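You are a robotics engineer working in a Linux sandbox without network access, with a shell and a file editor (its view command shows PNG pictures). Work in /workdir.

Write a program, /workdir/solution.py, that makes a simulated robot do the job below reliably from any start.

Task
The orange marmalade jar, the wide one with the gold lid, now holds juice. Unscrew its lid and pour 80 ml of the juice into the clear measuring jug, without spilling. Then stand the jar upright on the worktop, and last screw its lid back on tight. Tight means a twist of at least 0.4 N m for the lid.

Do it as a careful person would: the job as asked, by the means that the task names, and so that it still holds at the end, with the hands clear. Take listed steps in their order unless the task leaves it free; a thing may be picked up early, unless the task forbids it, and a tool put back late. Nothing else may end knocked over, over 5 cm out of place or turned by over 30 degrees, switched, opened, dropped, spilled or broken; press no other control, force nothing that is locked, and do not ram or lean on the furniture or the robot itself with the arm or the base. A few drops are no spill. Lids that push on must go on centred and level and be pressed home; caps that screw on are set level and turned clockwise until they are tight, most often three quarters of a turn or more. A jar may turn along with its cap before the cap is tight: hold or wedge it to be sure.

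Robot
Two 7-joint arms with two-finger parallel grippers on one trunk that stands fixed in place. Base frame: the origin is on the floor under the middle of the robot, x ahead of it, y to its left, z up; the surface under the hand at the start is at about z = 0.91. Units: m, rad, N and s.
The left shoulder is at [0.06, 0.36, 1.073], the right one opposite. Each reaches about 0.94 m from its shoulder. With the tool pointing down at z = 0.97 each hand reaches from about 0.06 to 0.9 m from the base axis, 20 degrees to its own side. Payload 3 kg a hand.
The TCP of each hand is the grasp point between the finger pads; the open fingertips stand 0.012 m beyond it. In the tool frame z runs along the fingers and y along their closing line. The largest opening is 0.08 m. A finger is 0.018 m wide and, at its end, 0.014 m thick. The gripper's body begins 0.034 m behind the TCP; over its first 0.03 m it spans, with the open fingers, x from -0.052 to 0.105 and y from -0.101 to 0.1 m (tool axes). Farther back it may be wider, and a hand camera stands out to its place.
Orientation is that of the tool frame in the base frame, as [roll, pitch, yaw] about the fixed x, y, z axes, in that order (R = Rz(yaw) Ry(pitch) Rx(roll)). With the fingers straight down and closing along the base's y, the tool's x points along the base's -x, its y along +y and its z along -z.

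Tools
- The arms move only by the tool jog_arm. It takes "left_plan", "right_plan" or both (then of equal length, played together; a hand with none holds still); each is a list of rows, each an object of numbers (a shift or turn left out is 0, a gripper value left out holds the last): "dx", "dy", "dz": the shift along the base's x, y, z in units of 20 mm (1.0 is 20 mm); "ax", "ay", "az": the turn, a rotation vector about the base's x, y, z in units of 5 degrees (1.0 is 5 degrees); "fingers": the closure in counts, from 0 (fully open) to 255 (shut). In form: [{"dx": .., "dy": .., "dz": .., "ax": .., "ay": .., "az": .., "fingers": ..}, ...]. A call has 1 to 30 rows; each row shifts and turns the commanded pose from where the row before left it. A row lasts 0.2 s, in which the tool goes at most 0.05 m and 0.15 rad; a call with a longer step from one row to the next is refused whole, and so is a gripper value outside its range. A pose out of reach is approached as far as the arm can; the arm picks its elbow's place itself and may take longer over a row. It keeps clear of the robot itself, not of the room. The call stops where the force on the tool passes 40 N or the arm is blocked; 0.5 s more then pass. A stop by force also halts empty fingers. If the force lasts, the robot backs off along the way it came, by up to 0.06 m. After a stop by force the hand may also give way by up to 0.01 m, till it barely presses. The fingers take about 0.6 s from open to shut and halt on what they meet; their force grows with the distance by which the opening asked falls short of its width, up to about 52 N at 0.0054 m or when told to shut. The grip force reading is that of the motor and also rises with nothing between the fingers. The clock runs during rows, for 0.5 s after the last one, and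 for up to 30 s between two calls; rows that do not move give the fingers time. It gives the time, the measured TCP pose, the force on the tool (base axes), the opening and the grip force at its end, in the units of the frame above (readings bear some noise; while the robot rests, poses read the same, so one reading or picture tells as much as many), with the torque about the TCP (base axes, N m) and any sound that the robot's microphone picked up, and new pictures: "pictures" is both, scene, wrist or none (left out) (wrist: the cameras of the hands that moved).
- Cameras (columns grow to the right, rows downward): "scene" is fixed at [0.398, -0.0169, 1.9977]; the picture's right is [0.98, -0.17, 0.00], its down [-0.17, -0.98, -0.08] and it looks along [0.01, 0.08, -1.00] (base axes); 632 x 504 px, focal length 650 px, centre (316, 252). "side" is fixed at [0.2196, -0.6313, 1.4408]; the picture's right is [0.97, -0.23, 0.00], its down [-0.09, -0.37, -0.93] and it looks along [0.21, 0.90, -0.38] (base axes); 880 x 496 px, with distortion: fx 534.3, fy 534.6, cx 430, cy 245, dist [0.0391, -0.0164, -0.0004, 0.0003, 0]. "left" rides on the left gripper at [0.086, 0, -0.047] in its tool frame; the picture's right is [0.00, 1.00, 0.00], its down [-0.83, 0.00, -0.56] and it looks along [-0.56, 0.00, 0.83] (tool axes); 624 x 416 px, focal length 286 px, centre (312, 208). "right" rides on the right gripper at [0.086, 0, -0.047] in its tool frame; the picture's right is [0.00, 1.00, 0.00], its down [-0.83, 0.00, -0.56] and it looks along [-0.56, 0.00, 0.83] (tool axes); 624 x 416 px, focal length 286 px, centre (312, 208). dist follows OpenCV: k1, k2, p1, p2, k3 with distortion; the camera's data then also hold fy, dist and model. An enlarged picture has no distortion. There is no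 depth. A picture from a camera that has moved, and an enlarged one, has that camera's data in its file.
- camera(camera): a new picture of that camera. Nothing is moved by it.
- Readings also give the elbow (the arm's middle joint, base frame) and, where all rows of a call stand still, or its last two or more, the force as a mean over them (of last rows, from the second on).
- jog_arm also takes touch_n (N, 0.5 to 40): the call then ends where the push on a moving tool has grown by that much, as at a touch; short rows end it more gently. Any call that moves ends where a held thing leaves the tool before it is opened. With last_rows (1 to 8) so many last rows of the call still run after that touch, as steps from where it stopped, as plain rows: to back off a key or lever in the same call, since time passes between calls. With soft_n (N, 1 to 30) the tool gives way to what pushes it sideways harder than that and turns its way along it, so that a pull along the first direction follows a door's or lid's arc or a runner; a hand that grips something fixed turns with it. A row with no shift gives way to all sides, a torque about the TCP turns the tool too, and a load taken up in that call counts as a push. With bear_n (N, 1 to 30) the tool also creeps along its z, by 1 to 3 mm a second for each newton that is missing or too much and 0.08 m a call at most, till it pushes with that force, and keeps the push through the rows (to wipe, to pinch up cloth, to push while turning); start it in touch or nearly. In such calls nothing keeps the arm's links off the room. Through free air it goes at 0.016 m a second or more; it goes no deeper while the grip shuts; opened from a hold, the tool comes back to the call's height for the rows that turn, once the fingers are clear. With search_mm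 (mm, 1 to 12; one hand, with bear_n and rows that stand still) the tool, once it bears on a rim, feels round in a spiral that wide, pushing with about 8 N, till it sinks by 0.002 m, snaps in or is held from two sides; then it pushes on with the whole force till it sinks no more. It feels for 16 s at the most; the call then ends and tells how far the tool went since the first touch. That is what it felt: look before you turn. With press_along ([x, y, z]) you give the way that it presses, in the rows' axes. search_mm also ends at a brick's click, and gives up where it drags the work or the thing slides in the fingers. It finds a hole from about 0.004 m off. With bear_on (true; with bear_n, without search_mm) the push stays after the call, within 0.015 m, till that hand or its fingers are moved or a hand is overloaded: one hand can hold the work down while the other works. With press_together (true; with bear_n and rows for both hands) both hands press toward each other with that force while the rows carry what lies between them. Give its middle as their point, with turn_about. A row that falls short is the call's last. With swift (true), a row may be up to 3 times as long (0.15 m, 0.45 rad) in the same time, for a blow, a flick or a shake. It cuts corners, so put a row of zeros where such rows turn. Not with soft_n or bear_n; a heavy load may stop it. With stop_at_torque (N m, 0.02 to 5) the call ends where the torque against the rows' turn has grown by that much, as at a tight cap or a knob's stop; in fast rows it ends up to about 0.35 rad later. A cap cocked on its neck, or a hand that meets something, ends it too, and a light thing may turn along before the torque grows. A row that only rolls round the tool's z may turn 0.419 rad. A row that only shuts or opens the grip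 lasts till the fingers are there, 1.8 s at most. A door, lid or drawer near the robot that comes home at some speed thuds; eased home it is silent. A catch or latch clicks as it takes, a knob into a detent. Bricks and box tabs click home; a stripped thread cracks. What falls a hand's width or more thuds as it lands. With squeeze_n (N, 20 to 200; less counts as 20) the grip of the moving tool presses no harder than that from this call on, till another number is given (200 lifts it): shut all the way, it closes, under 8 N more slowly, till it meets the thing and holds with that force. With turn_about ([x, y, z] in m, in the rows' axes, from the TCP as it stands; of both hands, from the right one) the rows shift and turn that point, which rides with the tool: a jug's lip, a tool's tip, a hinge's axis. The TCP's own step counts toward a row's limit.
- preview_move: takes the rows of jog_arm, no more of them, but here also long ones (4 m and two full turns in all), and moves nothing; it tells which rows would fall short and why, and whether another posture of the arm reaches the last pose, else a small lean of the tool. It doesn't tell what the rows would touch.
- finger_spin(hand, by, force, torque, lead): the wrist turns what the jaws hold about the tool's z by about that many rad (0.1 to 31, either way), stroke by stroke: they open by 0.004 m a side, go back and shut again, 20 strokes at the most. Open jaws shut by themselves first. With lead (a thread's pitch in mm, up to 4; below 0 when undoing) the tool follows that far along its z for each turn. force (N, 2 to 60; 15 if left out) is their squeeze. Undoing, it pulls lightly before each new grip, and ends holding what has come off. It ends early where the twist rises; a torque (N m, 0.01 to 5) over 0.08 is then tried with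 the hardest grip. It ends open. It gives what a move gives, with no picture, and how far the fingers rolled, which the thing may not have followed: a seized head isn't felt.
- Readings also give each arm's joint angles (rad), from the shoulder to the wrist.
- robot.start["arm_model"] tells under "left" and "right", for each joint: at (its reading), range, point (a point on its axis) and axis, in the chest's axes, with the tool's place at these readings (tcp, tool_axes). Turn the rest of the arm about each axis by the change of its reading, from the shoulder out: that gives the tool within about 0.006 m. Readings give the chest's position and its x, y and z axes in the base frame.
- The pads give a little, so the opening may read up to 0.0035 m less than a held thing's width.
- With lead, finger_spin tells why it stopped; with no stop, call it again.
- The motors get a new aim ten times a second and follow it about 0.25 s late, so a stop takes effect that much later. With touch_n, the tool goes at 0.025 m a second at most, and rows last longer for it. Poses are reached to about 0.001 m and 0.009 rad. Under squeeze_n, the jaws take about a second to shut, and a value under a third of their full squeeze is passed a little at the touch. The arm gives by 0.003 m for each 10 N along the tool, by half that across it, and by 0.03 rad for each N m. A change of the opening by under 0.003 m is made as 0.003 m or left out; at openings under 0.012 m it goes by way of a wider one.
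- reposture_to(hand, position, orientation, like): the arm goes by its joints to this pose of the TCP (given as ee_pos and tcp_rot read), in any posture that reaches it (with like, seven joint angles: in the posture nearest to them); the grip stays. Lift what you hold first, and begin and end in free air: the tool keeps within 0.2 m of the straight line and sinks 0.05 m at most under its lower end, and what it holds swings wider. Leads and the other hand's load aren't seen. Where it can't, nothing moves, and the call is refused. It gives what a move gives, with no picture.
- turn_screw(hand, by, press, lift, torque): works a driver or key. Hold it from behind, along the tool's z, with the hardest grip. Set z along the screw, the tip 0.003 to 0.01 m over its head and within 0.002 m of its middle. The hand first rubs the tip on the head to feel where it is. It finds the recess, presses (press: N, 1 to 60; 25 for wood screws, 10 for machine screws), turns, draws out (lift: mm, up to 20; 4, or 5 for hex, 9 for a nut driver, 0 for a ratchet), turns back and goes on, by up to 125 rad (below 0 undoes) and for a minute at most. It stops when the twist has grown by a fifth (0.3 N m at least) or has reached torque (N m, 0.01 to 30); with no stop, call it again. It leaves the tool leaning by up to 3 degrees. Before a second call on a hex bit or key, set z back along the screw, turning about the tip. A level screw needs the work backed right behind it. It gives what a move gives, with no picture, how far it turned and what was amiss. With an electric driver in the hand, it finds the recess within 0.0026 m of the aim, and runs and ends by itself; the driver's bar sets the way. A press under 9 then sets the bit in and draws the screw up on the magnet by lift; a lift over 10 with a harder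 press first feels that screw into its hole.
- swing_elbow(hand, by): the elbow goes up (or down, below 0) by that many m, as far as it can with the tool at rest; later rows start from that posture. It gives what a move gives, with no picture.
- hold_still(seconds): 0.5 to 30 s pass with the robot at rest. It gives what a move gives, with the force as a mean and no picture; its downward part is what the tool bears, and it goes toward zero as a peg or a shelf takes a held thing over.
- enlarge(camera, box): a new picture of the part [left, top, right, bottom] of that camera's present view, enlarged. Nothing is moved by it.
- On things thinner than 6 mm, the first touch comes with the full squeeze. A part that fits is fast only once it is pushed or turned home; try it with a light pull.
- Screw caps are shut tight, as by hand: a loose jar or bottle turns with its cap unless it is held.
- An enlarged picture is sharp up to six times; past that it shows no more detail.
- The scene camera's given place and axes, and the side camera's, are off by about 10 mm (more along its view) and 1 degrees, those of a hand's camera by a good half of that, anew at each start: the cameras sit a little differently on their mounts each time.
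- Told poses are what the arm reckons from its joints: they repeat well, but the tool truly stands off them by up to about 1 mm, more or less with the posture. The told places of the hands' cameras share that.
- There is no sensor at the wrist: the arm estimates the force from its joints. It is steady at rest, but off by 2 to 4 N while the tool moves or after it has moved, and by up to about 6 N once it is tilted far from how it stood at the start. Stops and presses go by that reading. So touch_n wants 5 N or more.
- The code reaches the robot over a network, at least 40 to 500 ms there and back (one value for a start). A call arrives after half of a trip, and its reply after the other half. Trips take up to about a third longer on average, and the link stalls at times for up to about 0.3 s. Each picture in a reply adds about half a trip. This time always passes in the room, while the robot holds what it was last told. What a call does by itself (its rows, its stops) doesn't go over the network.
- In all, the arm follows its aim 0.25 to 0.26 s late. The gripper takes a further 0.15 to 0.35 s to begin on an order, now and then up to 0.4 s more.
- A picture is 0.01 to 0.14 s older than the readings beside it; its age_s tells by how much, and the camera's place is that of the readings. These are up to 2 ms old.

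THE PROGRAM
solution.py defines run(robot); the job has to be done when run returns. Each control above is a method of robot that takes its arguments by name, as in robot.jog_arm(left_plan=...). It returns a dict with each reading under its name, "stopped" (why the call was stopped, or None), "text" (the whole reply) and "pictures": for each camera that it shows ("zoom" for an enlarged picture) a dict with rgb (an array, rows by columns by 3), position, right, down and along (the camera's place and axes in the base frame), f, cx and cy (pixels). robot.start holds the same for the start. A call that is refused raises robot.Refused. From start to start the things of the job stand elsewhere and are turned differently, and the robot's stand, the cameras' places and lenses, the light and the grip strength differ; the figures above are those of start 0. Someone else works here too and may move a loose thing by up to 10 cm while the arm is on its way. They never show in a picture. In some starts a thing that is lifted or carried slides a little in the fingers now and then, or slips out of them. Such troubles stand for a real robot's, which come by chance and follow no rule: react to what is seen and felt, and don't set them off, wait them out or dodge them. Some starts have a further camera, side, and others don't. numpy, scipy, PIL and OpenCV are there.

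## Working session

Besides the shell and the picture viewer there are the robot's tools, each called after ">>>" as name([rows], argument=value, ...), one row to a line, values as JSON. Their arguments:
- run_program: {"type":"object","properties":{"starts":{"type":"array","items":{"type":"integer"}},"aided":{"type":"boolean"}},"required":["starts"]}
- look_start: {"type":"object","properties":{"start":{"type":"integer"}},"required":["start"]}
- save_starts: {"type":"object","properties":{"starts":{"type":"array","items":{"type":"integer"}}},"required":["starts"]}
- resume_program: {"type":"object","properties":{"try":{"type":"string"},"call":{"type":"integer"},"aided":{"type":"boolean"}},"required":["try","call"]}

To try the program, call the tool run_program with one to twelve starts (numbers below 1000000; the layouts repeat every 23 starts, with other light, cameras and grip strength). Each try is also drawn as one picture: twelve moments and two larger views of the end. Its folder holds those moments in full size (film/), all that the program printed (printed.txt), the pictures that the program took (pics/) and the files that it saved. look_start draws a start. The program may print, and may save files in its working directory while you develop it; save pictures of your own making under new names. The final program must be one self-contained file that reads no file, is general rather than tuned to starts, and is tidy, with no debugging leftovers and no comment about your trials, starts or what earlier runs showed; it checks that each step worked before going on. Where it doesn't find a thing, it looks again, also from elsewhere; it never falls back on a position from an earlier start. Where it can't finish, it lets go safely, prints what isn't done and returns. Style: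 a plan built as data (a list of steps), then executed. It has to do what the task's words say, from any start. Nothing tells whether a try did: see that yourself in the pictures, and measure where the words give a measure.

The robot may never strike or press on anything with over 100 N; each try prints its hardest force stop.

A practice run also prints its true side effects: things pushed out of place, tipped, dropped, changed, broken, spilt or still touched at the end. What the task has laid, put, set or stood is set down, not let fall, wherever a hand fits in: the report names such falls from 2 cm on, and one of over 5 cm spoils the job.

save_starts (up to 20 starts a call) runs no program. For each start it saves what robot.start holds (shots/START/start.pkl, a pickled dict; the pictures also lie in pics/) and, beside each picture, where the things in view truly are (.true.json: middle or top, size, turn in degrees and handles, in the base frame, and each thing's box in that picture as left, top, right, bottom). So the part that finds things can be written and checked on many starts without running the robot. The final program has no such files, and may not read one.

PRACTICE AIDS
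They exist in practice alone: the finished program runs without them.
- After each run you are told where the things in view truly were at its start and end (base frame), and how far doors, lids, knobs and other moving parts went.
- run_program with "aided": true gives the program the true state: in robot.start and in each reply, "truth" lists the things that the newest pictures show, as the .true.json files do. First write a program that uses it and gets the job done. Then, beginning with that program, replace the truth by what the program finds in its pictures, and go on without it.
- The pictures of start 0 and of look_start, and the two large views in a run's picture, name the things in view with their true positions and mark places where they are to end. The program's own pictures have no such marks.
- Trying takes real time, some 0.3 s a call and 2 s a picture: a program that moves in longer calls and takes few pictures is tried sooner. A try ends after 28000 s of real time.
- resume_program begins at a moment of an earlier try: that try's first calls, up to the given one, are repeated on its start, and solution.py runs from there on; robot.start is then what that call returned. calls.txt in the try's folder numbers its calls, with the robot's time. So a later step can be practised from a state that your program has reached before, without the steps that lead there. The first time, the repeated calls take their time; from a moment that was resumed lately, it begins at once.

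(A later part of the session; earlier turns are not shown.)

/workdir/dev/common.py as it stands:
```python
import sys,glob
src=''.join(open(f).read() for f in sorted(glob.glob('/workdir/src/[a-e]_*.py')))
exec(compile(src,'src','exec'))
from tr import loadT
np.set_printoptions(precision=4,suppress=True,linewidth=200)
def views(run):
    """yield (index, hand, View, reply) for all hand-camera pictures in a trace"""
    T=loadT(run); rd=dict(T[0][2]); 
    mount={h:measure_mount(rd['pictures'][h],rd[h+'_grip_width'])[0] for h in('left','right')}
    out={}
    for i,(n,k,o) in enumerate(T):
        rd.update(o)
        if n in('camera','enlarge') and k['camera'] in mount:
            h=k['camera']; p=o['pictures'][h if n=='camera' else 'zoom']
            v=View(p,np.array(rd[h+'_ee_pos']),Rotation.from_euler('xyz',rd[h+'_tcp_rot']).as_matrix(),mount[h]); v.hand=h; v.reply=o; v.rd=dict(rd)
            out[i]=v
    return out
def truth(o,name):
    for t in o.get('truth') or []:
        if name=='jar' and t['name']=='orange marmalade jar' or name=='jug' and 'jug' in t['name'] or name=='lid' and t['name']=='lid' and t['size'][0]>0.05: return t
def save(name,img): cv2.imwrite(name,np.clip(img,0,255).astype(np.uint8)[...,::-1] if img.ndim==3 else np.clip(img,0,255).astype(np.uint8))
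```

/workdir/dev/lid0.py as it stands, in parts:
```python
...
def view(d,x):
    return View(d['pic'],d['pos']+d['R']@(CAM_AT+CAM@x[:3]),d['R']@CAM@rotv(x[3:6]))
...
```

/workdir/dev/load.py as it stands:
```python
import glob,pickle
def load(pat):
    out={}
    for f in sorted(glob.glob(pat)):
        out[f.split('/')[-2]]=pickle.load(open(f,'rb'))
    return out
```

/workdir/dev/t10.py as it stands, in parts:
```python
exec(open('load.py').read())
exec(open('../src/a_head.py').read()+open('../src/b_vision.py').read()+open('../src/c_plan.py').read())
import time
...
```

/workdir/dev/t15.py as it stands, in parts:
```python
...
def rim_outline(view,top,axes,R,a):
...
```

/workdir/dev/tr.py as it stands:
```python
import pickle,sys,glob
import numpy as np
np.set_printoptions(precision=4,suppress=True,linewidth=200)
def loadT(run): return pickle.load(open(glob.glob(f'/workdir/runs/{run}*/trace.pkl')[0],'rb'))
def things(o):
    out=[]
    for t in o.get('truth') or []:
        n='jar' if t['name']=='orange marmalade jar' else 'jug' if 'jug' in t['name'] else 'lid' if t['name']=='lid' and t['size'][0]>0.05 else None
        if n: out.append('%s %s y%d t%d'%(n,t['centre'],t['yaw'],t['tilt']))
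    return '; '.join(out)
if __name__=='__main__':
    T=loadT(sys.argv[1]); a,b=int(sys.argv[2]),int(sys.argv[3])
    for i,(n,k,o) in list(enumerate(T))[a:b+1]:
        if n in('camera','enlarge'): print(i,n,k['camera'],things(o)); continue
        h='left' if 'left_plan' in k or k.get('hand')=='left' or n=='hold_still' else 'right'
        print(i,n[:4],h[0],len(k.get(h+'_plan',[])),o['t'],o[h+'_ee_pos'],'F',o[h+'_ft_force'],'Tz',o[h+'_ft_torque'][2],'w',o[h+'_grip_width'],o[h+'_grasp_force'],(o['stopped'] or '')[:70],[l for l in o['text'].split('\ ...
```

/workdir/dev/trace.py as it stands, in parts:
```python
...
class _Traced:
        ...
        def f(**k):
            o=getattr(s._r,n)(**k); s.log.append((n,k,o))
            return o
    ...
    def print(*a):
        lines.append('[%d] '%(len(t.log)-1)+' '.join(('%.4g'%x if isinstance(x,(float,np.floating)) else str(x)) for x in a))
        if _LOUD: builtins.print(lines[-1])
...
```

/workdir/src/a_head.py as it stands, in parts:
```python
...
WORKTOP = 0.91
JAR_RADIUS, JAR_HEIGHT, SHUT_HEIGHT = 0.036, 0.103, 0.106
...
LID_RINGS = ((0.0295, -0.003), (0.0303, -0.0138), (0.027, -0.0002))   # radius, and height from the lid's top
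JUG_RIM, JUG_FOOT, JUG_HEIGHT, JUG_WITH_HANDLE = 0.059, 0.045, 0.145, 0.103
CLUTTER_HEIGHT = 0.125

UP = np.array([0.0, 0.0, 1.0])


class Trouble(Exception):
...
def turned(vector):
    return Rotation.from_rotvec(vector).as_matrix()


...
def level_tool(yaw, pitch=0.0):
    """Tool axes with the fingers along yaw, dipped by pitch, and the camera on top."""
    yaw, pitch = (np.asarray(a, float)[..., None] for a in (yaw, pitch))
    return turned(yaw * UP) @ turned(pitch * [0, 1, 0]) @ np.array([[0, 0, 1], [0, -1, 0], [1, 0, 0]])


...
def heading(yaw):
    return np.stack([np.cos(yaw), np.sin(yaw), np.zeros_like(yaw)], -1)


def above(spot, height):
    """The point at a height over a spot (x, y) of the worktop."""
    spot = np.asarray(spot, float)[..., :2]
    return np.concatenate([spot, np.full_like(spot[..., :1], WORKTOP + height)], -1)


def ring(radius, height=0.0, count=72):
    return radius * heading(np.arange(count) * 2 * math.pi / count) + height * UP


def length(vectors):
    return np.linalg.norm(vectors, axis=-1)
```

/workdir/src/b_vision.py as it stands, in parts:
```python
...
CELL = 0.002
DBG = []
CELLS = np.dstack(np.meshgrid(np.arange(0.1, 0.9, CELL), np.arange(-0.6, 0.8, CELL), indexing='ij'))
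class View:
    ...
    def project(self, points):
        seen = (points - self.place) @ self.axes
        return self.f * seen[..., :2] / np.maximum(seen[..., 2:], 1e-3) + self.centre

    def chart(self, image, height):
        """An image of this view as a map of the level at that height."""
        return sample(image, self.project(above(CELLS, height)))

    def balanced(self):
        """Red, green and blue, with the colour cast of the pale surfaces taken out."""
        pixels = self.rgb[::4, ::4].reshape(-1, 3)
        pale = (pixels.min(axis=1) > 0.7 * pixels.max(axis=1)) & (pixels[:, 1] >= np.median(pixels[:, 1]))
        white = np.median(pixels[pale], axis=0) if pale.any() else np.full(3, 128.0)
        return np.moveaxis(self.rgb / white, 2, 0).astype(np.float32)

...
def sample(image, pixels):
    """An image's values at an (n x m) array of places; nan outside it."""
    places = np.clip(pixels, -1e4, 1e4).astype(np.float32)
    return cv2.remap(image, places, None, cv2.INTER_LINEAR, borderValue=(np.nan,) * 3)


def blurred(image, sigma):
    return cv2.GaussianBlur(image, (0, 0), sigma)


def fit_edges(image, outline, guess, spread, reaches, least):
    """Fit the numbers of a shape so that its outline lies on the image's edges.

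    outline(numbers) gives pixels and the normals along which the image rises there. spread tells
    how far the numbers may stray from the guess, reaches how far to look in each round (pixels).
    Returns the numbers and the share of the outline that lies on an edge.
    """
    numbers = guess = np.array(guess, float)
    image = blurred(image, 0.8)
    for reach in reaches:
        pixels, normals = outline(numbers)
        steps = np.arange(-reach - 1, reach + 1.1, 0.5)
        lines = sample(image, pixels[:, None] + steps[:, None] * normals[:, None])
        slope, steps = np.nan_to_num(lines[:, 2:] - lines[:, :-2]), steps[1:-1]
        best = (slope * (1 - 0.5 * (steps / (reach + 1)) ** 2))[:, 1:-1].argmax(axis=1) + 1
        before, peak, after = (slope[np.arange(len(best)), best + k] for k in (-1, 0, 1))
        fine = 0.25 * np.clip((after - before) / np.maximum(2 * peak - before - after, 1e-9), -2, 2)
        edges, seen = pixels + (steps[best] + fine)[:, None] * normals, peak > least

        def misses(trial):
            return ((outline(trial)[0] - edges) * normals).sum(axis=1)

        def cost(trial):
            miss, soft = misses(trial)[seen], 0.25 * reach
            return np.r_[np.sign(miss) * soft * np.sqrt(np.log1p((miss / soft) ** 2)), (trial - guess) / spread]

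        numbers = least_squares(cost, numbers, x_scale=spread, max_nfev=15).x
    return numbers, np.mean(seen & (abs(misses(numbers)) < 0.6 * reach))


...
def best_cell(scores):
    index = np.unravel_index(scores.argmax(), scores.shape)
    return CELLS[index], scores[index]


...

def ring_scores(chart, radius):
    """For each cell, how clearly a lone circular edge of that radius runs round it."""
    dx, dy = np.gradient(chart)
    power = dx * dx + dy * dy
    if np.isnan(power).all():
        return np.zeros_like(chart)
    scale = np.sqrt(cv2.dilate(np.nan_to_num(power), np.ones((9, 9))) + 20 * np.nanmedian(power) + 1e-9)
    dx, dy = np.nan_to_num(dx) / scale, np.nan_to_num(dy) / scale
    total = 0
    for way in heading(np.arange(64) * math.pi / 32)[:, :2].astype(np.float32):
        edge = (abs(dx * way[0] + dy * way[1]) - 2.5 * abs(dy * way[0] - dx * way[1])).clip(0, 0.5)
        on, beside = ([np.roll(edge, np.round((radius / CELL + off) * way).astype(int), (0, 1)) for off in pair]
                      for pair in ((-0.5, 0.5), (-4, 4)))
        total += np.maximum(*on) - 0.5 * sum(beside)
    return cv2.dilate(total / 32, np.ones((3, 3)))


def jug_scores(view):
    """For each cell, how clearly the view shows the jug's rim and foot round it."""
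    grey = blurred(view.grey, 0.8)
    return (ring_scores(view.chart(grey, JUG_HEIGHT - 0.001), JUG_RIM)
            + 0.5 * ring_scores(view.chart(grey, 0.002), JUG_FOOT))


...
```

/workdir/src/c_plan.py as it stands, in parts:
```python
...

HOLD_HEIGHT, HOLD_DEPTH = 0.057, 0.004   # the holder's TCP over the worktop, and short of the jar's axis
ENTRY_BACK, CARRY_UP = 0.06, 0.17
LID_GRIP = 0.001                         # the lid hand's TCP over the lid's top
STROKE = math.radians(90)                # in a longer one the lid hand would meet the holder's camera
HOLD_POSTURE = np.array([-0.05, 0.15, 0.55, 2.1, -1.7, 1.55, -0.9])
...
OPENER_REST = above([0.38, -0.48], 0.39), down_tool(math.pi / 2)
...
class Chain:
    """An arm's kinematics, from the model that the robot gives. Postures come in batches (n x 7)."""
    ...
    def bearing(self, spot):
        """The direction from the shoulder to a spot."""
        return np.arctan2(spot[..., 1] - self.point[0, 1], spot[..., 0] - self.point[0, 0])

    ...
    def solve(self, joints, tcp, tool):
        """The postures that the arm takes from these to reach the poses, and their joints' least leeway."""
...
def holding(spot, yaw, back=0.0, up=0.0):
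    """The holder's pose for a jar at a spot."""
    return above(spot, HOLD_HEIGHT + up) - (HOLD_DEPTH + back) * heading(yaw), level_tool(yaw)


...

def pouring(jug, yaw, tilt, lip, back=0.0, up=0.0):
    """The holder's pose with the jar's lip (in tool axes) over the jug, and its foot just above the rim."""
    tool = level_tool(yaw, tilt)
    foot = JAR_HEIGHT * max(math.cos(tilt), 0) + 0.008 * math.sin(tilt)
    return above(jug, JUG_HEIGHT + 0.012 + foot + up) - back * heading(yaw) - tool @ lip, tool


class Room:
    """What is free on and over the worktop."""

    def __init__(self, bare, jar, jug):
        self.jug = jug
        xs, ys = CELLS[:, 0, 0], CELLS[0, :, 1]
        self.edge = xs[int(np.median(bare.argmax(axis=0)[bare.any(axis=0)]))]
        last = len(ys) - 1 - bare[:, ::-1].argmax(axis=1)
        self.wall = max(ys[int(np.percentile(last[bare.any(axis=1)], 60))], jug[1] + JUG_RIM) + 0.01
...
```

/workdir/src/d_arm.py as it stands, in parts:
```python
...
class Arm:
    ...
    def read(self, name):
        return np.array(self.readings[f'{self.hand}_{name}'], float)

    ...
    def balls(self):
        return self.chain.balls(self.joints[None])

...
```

```bash
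cd /workdir; python3 - <<'EOF'
p='src/a_head.py'; s=open(p).read()
s=s.replace('''JUG_RIM, JUG_FOOT''','''RIM_RADIUS, RIM_BEAD = 0.0262, 0.001     # the jar's rim is a ring of glass with a round section
BORE = ((0.0, 0.013, 0.026, 0.097, 0.099), (0.0252, 0.0252, 0.0338, 0.0338, 0.032))   # depth under the rim, radius
JUG_RIM, JUG_FOOT''',1)
s=s.replace('''UP = np.array([0.0, 0.0, 1.0])
''','''UP = np.array([0.0, 0.0, 1.0])
LEVEL = np.array([[0.0, 0.0, 1.0], [0.0, -1.0, 0.0], [1.0, 0.0, 0.0]])   # tool axes, fingers ahead, camera on top
''')
s=s.replace("@ np.array([[0, 0, 1], [0, -1, 0], [1, 0, 0]])","@ LEVEL")
s+='''

def juice_below(drop, tilt):
    """The ml in a jar at that tilt whose surface lies by drop lower than the middle of the rim."""
    step = BORE[0][-1] / 1000
    depth = (np.arange(1000) + 0.5) * step
    radius = np.interp(depth, *BORE)
    chord = np.clip((drop - depth * math.cos(tilt)) / (radius * max(math.sin(tilt), 1e-6)), -1, 1)
    return 1e6 * step * np.sum(radius ** 2 * (np.arccos(chord) - chord * np.sqrt(1 - chord ** 2)))


def tilt_that_keeps(ml):
    """The tilt at which so much juice stays in the jar, level with its lip."""
    tilts = np.radians(np.arange(100.0, 10.0, -1.0))
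    return float(np.interp(ml, [juice_below(RIM_RADIUS * math.sin(tilt), tilt) for tilt in tilts], tilts))
'''
open(p,'w').write(s)
p='src/b_vision.py'; s=open(p).read()
s=s.replace('''def ring_scores(chart, radius):''','''def rim_outline(view, top, axes):
    """The edges of the jar's dark rim as seen from behind: the outer one afar, the inner one nearby."""
    out = ring(1.0, count=90)
    sides = np.r_[np.ones(90), -np.ones(90)]
    out, sides = (part[np.r_[out[:, 0] > -0.25, out[:, 0] < -0.2]] for part in (np.vstack([out, out]), sides))
    middle, along = top + RIM_RADIUS * out @ axes.T, np.cross(UP, out) @ axes.T
    across = np.cross(middle - view.place, along)
    pixels = view.project(middle + RIM_BEAD * across * (sides / length(across))[:, None])
    normals = (view.project(middle + 1e-4 * along) - view.project(middle))[:, ::-1] * [1, -1]
    return pixels, normals * (np.sign(((pixels - view.project(middle)) * normals).sum(axis=1)) / length(normals))[:, None]


def jar_pose(tcp, tool, seat):
    """The middle of the rim and the axes of a held jar; seat is (ahead, left, up, pitch) in the hand."""
    return tcp + tool @ LEVEL @ seat[:3], tool @ LEVEL @ turned([0, seat[3], 0])


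def find_seat(view, guess):
    """How the open jar sits in the hand (see jar_pose), or None."""
    def outline(seat):
        return rim_outline(view, *jar_pose(view.tcp, view.tool, seat))

    def fit(start):
        return fit_edges(view.grey, outline, start, np.array([0.003, 0.003, 0.003, 0.02]), (8, 5, 4, 3), 0.06)

    seat, share = fit(guess)
    if share < 0.75:
        ahead, up, pitch = np.meshgrid(np.arange(-0.008, 0.0161, 0.001), np.arange(-0.02, 0.0061, 0.001),
                                       np.arange(-0.2, 0.21, 0.1))
        starts = guess + np.stack([ahead, 0 * ahead, up, pitch], -1).reshape(-1, 4)
        scores = edge_scores(view.grey, map(outline, starts), 2.0)
        seat, share = max([(seat, share)] + [fit(starts[k]) for k in scores.argsort()[-4:]], key=lambda f: f[1])
    return seat if share > 0.62 else None


def juice_outline(view, top, axes, drop):
    """The juice's edge on the jar's far wall, with its surface lying by drop lower than the rim's middle."""
    wall = max(BORE[1]) * heading(np.radians(np.linspace(-45, 45, 45))) @ axes.T
    pixels = view.project(top + wall - (wall[:, 2:] + drop) / axes[2, 2] * axes[:, 2])
    normals = np.gradient(pixels, axis=0)[:, ::-1] * [1, -1]
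    return pixels, normals * (np.sign(normals[:, 1]) / length(normals))[:, None]


def measure_juice(view, top, axes):
    """The ml in the held jar, from the juice's edge as seen through the mouth; or None."""
    red, _, blue = view.balanced()
    orange = (red - blue) / (red + blue + 0.1)
    drops = np.arange(0.02, 0.1, 0.0005)
    scores = edge_scores(orange, (juice_outline(view, top, axes, drop) for drop in drops), 3.0)
    (drop,), share = fit_edges(orange, lambda fit: juice_outline(view, top, axes, fit[0]), [drops[scores.argmax()]],
                               np.array([0.005]), (4, 3), 0.03)
    DBG[:] = drop, share
    return juice_below(drop, math.acos(min(axes[2, 2], 1.0))) if share > 0.7 else None


def ring_scores(chart, radius):''')
s=s.replace('''def fit_edges(image''','''def edge_scores(image, outlines, reach):
    """For each outline (pixels and normals), how much the image rises across it."""
    pixels, normals = (np.array(part) for part in zip(*outlines))
    image = blurred(image, 0.5 * reach)
    rise = sample(image, pixels + reach * normals) - sample(image, pixels - reach * normals)
    return np.nan_to_num(rise).clip(-0.2, 0.3).mean(axis=1)


def fit_edges(image''')
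s=s.replace('''    grey = blurred(view.grey, 0.8)
    return (ring_scores(view.chart(grey, JUG_HEIGHT - 0.001), JUG_RIM)
            + 0.5 * ring_scores(view.chart(grey, 0.002), JUG_FOOT))
''','''    scores = 0
    for height, radius, weight in ((JUG_HEIGHT - 0.001, JUG_RIM, 1.0), (0.002, JUG_FOOT, 0.5)):
        grey = blurred(view.grey, max(0.8, 0.4 * CELL * view.f / (view.place[2] - WORKTOP - height)))
        if hidden is not None:
            cv2.fillConvexPoly(grey, cv2.convexHull(view.project(hidden).clip(-2000, 2000).astype(np.int32)), np.nan)
        scores += weight * ring_scores(view.chart(grey, height), radius)
    return scores
''').replace('''def jug_scores(view):
    """For each cell, how clearly the view shows the jug's rim and foot round it."""''','''def jug_scores(view, hidden=None):
    """For each cell, how clearly the view shows the jug's rim and foot round it; the points' hull is left out."""''')
open(p,'w').write(s)
EOF
cd dev; cat > t19.py <<'EOF'
from common import *
import time
V=views('020_start18'); jug=np.array([0.3377,0.164])
ref=None
for i,v in V.items():
    t=np.degrees(-np.arcsin(v.tool[2,2]))
    if i<60 or v.hand!='left' or v.f>400 or i>125: continue
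    t0=time.time(); seat=find_seat(v,np.array([0.004,0,0.045,0])); t1=time.time(); s2=find_seat(v,np.array([0.000,0,0.055,0.1])); t2=time.time()
    top,ax=jar_pose(v.tcp,v.tool,seat*[1,1,1,0]); ml=measure_juice(v,top,ax)
    hid=np.vstack([top+ring(0.029)@ax.T,top+ring(0.06,-0.045)@ax.T*1])
    hid=np.vstack([top+ring(0.029)@ax.T,v.tcp+np.array([(0,y,z) for y in(-.07,.07) for z in (0.012,-0.03)])@v.tool.T])
    sc=jug_scores(v,hid); c,s=best_cell(sc); rival=sc[length(CELLS-c)>0.03].max()
    print(i,'%.0f'%t,1000*seat,None if s2 is None else np.round(1000*(s2-seat),1),'%.2fs %.2fs'%(t1-t0,t2-t1),ml and '%.1f'%ml,'jug',np.round(1000*(c-jug)),'%.2f %.2f'%(s,rival))
print([round(np.degrees(tilt_that_keeps(m)),1) for m in (125.3,94.9,61.3,46.4,26.5,200,250)])
EOF
python3 t19.py
```

```text
66 0 [ 4.3249  0.0061 44.7726 27.1459] [-0.1 -0.   0.1  4.4] 0.06s 0.87s 133.6 jug [510.  -4.] 0.22 0.19
71 0 [ 4.3475  0.0294 44.7743 27.721 ] [ 0.  -0.   0.   0.1] 0.05s 0.74s 133.2 jug [492. -52.] 0.39 0.31
74 20 [ 4.3588  0.063  44.7569 26.2817] [ 0. -0. -0. -0.] 0.04s 0.71s 135.4 jug [520. -50.] 0.46 0.35
77 35 [ 4.4413 -0.0257 44.5915 22.9865] [ 0.  -0.  -0.  -0.2] 0.05s 0.72s 136.0 jug [-2.  0.] 0.34 0.32
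80 45 [ 4.4234 -0.0193 44.5975 22.7874] [ 0.   0.  -0.   0.1] 0.05s 0.72s None jug [-2. -2.] 0.36 0.25
85 64 [ 4.3615  0.0057 44.576  24.6853] [ 0. -0. -0. -0.] 0.04s 0.72s None jug [0. 0.] 0.69 0.24
88 45 [ 4.3859  0.0011 44.6215 24.2552] [ 0.  -0.  -0.  -0.5] 0.05s 0.73s None jug [-2. -4.] 0.36 0.26
92 30 [ 4.3558  0.0553 44.7298 25.7274] [-0.  0.  0.  0.] 0.04s 0.74s 134.5 jug [176.   6.] 0.31 0.27
98 70 [ 4.3103  0.0269 44.5869 34.4008] [ 0. -0. -0. -0.] 0.05s 0.77s None jug [-2.  0.] 0.63 0.29
101 45 [ 4.4441 -0.0049 44.5594 19.2358] [0. 0. 0. 0.] 0.04s 0.76s None jug [-2. -4.] 0.37 0.24
105 30 [ 4.3389  0.0705 44.7493 23.7622] [ 0. -0. -0. -0.] 0.04s 0.75s 125.3 jug [170.   4.] 0.29 0.26
111 75 [ 4.3246  0.07   44.6672 31.2934] [ 0.  0. -0. -0.] 0.05s 0.76s None jug [ 0. -2.] 0.63 0.31
114 45 [ 4.4155  0.0108 44.5753 19.557 ] [ 0. -0. -0. -1.] 0.05s 0.84s 97.9 jug [-2. -4.] 0.36 0.23
118 30 [ 4.3347  0.0524 44.7257 23.7555] [-0. -0.  0. -0.] 0.04s 0.77s 94.9 jug [172.   6.] 0.31 0.27
124 80 [ 4.3879  0.0365 44.6493 29.1277] [ 0.  -0.  -0.  -0.3] 0.05s 0.82s None jug [0. 4.] 0.42 0.23
[np.float64(69.0), np.float64(74.0), np.float64(80.1), np.float64(83.0), np.float64(87.5), np.float64(57.1), np.float64(45.1)]
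```

```bash
cd /workdir; cp src/e_job.py dev/e_job_old.txt; python3 - <<'EOF'
p='src/c_plan.py'; s=open(p).read()
s=s.replace('''HOLD_HEIGHT, HOLD_DEPTH = 0.057, 0.004   # the holder's TCP over the worktop, and short of the jar's axis
ENTRY_BACK, CARRY_UP = 0.06, 0.17
LID_GRIP = 0.001                         # the lid hand's TCP over the lid's top
''','''HOLD_HEIGHT = 0.0565                     # the holder's TCP over the worktop
WORK_DEPTH, POUR_DEPTH = 0.0095, 0.0055  # and short of the jar's axis: clear of the lid hand, or deep and safe
ENTRY_BACK, CARRY_UP = 0.055, 0.17
LID_GRIP = 0.0025                        # the lid hand's TCP over the lid's top
''')
s=s.replace("(HOLD_DEPTH + back)","(WORK_DEPTH + back)")
s=s[:s.index('def pouring(')]+'''def pouring(jug, yaw, seat, tilt, back=0.0, up=0.0):
    """The holder's pose with the jar at a tilt, its lip over the jug and its foot just above the jug's rim."""
    tool = level_tool(yaw, tilt - seat[3])
    lip = LEVEL @ (seat[:3] + turned([0, seat[3], 0]) @ [RIM_RADIUS, 0, 0])
    foot = JAR_HEIGHT * max(math.cos(tilt), 0) + 0.01 * math.sin(tilt)
    return above(jug, JUG_HEIGHT + 0.012 + foot + up) - back * heading(yaw) - tool @ lip, tool


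'''+s[s.index('class Room:'):]
s+='''

def plan_pour(room, holder, joints, seat, opener_balls):
    """The holder's best yaw for pouring, coming from a posture with the jar lifted, and the ease."""
    skews = np.radians(np.arange(30, 111, 5))
    yaw = holder.bearing(room.jug) + skews
    poses = [pouring(room.jug, yaw, seat, math.radians(tilt), back, 0.04) for tilt, back in
             ((0, SIGHT_BACK), (45, SIGHT_BACK), (45, 0), (70, 0), (92, 0), (45, 0), (20, -GAUGE_AHEAD))]
    ease = room.ease(holder, np.tile(joints, (len(yaw), 1)), poses, opener_balls)[1]
    best = (ease.clip(None, 1.2) - 0.2 * abs(skews - math.radians(70))).argmax()
    return yaw[best], ease[best]
'''
s=s.replace("STROKE = math","SIGHT_BACK, GAUGE_AHEAD = 0.08, 0.045    # the lip's places for seeing the jug, and the juice without it\nSTROKE = math")
open(p,'w').write(s)
EOF
cat dev/t10.py
```

```text
exec(open('load.py').read())
exec(open('../src/a_head.py').read()+open('../src/b_vision.py').read()+open('../src/c_plan.py').read())
import time
np.set_printoptions(precision=2,suppress=True,linewidth=170)
st=pickle.load(open('../shots/0/start.pkl','rb')); L,R=Chain(st,'left'),Chain(st,'right')
qL=np.array([[1.255,0.449,0.038,2.126,-1.667,1.527,-0.565]]); o=L.balls(qL)
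q=np.array([[0.264,-0.307,0.337,2.536,0.124,0.901,1.033]])
for dy in (-40,0,40):
    q,lw=R.solve(q,above([[0.412,-0.117]],0.106),down_tool(np.radians([10+dy]))); l,h=R.balls(q)
    print(q,lw,gap_between(l,o[0]),gap_between(l,o[1]),gap_between(h,o[0]),gap_between(h,o[1]))
print('lowest link',(o[0][0,:,2]-o[0][0,:,3]).min())
for k,ds in load('../runs/010_*/data.pkl').items():
    M={h:measure_mount([d for d in ds if d['hand']==h][0]['pic'],0.0801) for h in ('left','right')}
    tr=[t for d in ds for t in d['truth']]; J=np.array([t for t in tr if 'marm' in t['name']][0]['centre'][:2])
    V=[View(d['pic'],d['pos'],d['R'],M[d['hand']][0]) for d in ds[2:4]]
    U=best_cell(sum(jug_scores(v) for v in V))[0]
    room=Room(bare_cells(V[0])|bare_cells(V[1]),J,U)
    t=time.time()
    a=plan_station(room,L,R,J[None],[0])
    S=spots_round(np.array([0.42,-0.03]),0.27,0.03); S=S[(room.footing(S)>0.06)&(S[:,0]<0.56)]
    b=plan_station(room,L,R,S,length(S-J))
    print(k[9:].ljust(2),'edge %.2f wall %.2f'%(room.edge,room.wall),J,U,'here %.0f %.2f'%(np.degrees(a[1]),a[3]),'| moved',b[0],'%.0f %.2f'%(np.degrees(b[1]),b[3]),b[2],len(S),'%.1fs'%(time.time()-t))
```

```bash
cd /workdir/dev; cat > t20.py <<'EOF'
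from common import *
import json,pickle,time
def layout(s):
    th={}
    for f in glob.glob(f'/workdir/shots/{s}/pics/*.true.json'):
        d=json.load(open(f)); d=d if isinstance(d,list) else d.get('things',d)
        for t in d: th[t['name']+str(t.get('centre',t.get('top')))]=t
    return list(th.values())
if __name__=='__main__':
  st=pickle.load(open('../shots/0/start.pkl','rb')); L,R=Chain(st,'left'),Chain(st,'right')
  rest=R.balls(R.solve(R.at[None],*OPENER_REST)[0])
  for s in range(23):
    th=layout(s); g=lambda n:[t for t in th if n in t['name']][0]
    try: jar=np.array(g('marmalade')['centre'][:2]); u=g('jug'); w=g('main worktop')
    except IndexError: print(s,'?'); continue
    jug=np.array(u['centre'][:2])-0.0155*heading(math.radians(u['yaw']))[:2]; c=np.array(w.get('top',w.get('centre')))
    bare=(CELLS[...,0]>c[0]-0.46)&(CELLS[...,1]<c[1]+0.56)
    room=Room(bare,jar,jug)
    J=np.array([0.4,-0.15]); yaw=L.bearing(J)+math.radians(60)
    q=L.solve((HOLD_POSTURE-np.eye(7)[0]*L.bearing(J))[None],*holding(J,yaw,0,CARRY_UP))[0][0]
    y,e=plan_pour(room,L,q,np.array([0.0055,0,0.045,0]),rest)
    print(s,c[:2],'edge %.2f wall %.2f'%(room.edge,room.wall),jar,jug.round(3),'yaw %.0f skew %.0f ease %.2f'%(np.degrees(y),np.degrees(y-L.bearing(jug)),e))
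EOF
python3 t20.py
```

```text
0 [0.74  0.236] edge 0.28 wall 0.80 [ 0.412 -0.117] [0.45 0.29] yaw 60 skew 70 ease 1.92
1 [0.69  0.236] edge 0.23 wall 0.80 [0.511 0.06 ] [0.339 0.397] yaw 83 skew 75 ease 1.21
2 [0.69  0.186] edge 0.23 wall 0.75 [0.29 0.24] [0.425 0.409] yaw 78 skew 70 ease 1.68
3 [0.69  0.186] edge 0.23 wall 0.75 [ 0.469 -0.037] [0.34  0.332] yaw 69 skew 75 ease 1.19
4 [0.69  0.236] edge 0.23 wall 0.80 [ 0.564 -0.121] [0.418 0.158] yaw 41 skew 70 ease 2.04
5 [0.69  0.186] edge 0.23 wall 0.75 [ 0.477 -0.148] [0.425 0.075] yaw 32 skew 70 ease 2.58
6 [0.69  0.236] edge 0.23 wall 0.80 [0.419 0.163] [0.34 0.4 ] yaw 83 skew 75 ease 1.22
7 [0.79  0.086] edge 0.33 wall 0.65 [ 0.658 -0.111] [0.422 0.127] yaw 37 skew 70 ease 2.24
8 [0.69  0.136] edge 0.23 wall 0.70 [ 0.55  -0.035] [0.303 0.31 ] yaw 73 skew 85 ease 1.30
9 [0.69  0.186] edge 0.23 wall 0.75 [ 0.349 -0.02 ] [0.381 0.524] yaw 97 skew 70 ease 1.64
10 [0.69  0.186] edge 0.23 wall 0.75 [ 0.419 -0.161] [0.393 0.17 ] yaw 40 skew 70 ease 1.77
11 [0.69  0.186] edge 0.23 wall 0.75 [ 0.275 -0.057] [0.309 0.109] yaw 25 skew 70 ease 1.48
12 [0.74  0.136] edge 0.28 wall 0.70 [ 0.427 -0.165] [0.351 0.241] yaw 48 skew 70 ease 1.19
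13 [0.69  0.186] edge 0.23 wall 0.75 [ 0.274 -0.198] [0.359 0.336] yaw 70 skew 75 ease 1.31
14 [ 0.79  -0.014] edge 0.33 wall 0.55 [ 0.39  -0.144] [0.499 0.106] yaw 40 skew 70 ease 2.39
15 [0.69  0.186] edge 0.23 wall 0.75 [0.484 0.02 ] [0.323 0.326] yaw 73 skew 80 ease 1.27
16 [0.74  0.186] edge 0.28 wall 0.75 [ 0.384 -0.036] [0.505 0.178] yaw 48 skew 70 ease 2.71
17 [0.69  0.186] edge 0.23 wall 0.75 [0.494 0.095] [0.345 0.357] yaw 74 skew 75 ease 1.22
18 [0.74  0.136] edge 0.28 wall 0.70 [ 0.329 -0.02 ] [0.338 0.164] yaw 35 skew 70 ease 1.37
19 [ 0.69  -0.014] edge 0.23 wall 0.55 [ 0.278 -0.133] [0.404 0.113] yaw 44 skew 80 ease 1.25
20 [0.69  0.186] edge 0.23 wall 0.75 [0.28  0.031] [0.388 0.375] yaw 73 skew 70 ease 1.34
21 [0.69  0.136] edge 0.23 wall 0.70 [ 0.282 -0.005] [ 0.522 -0.068] yaw 27 skew 70 ease 2.71
22 [0.69  0.136] edge 0.23 wall 0.70 [ 0.445 -0.192] [0.383 0.039] yaw 25 skew 70 ease 2.49
```

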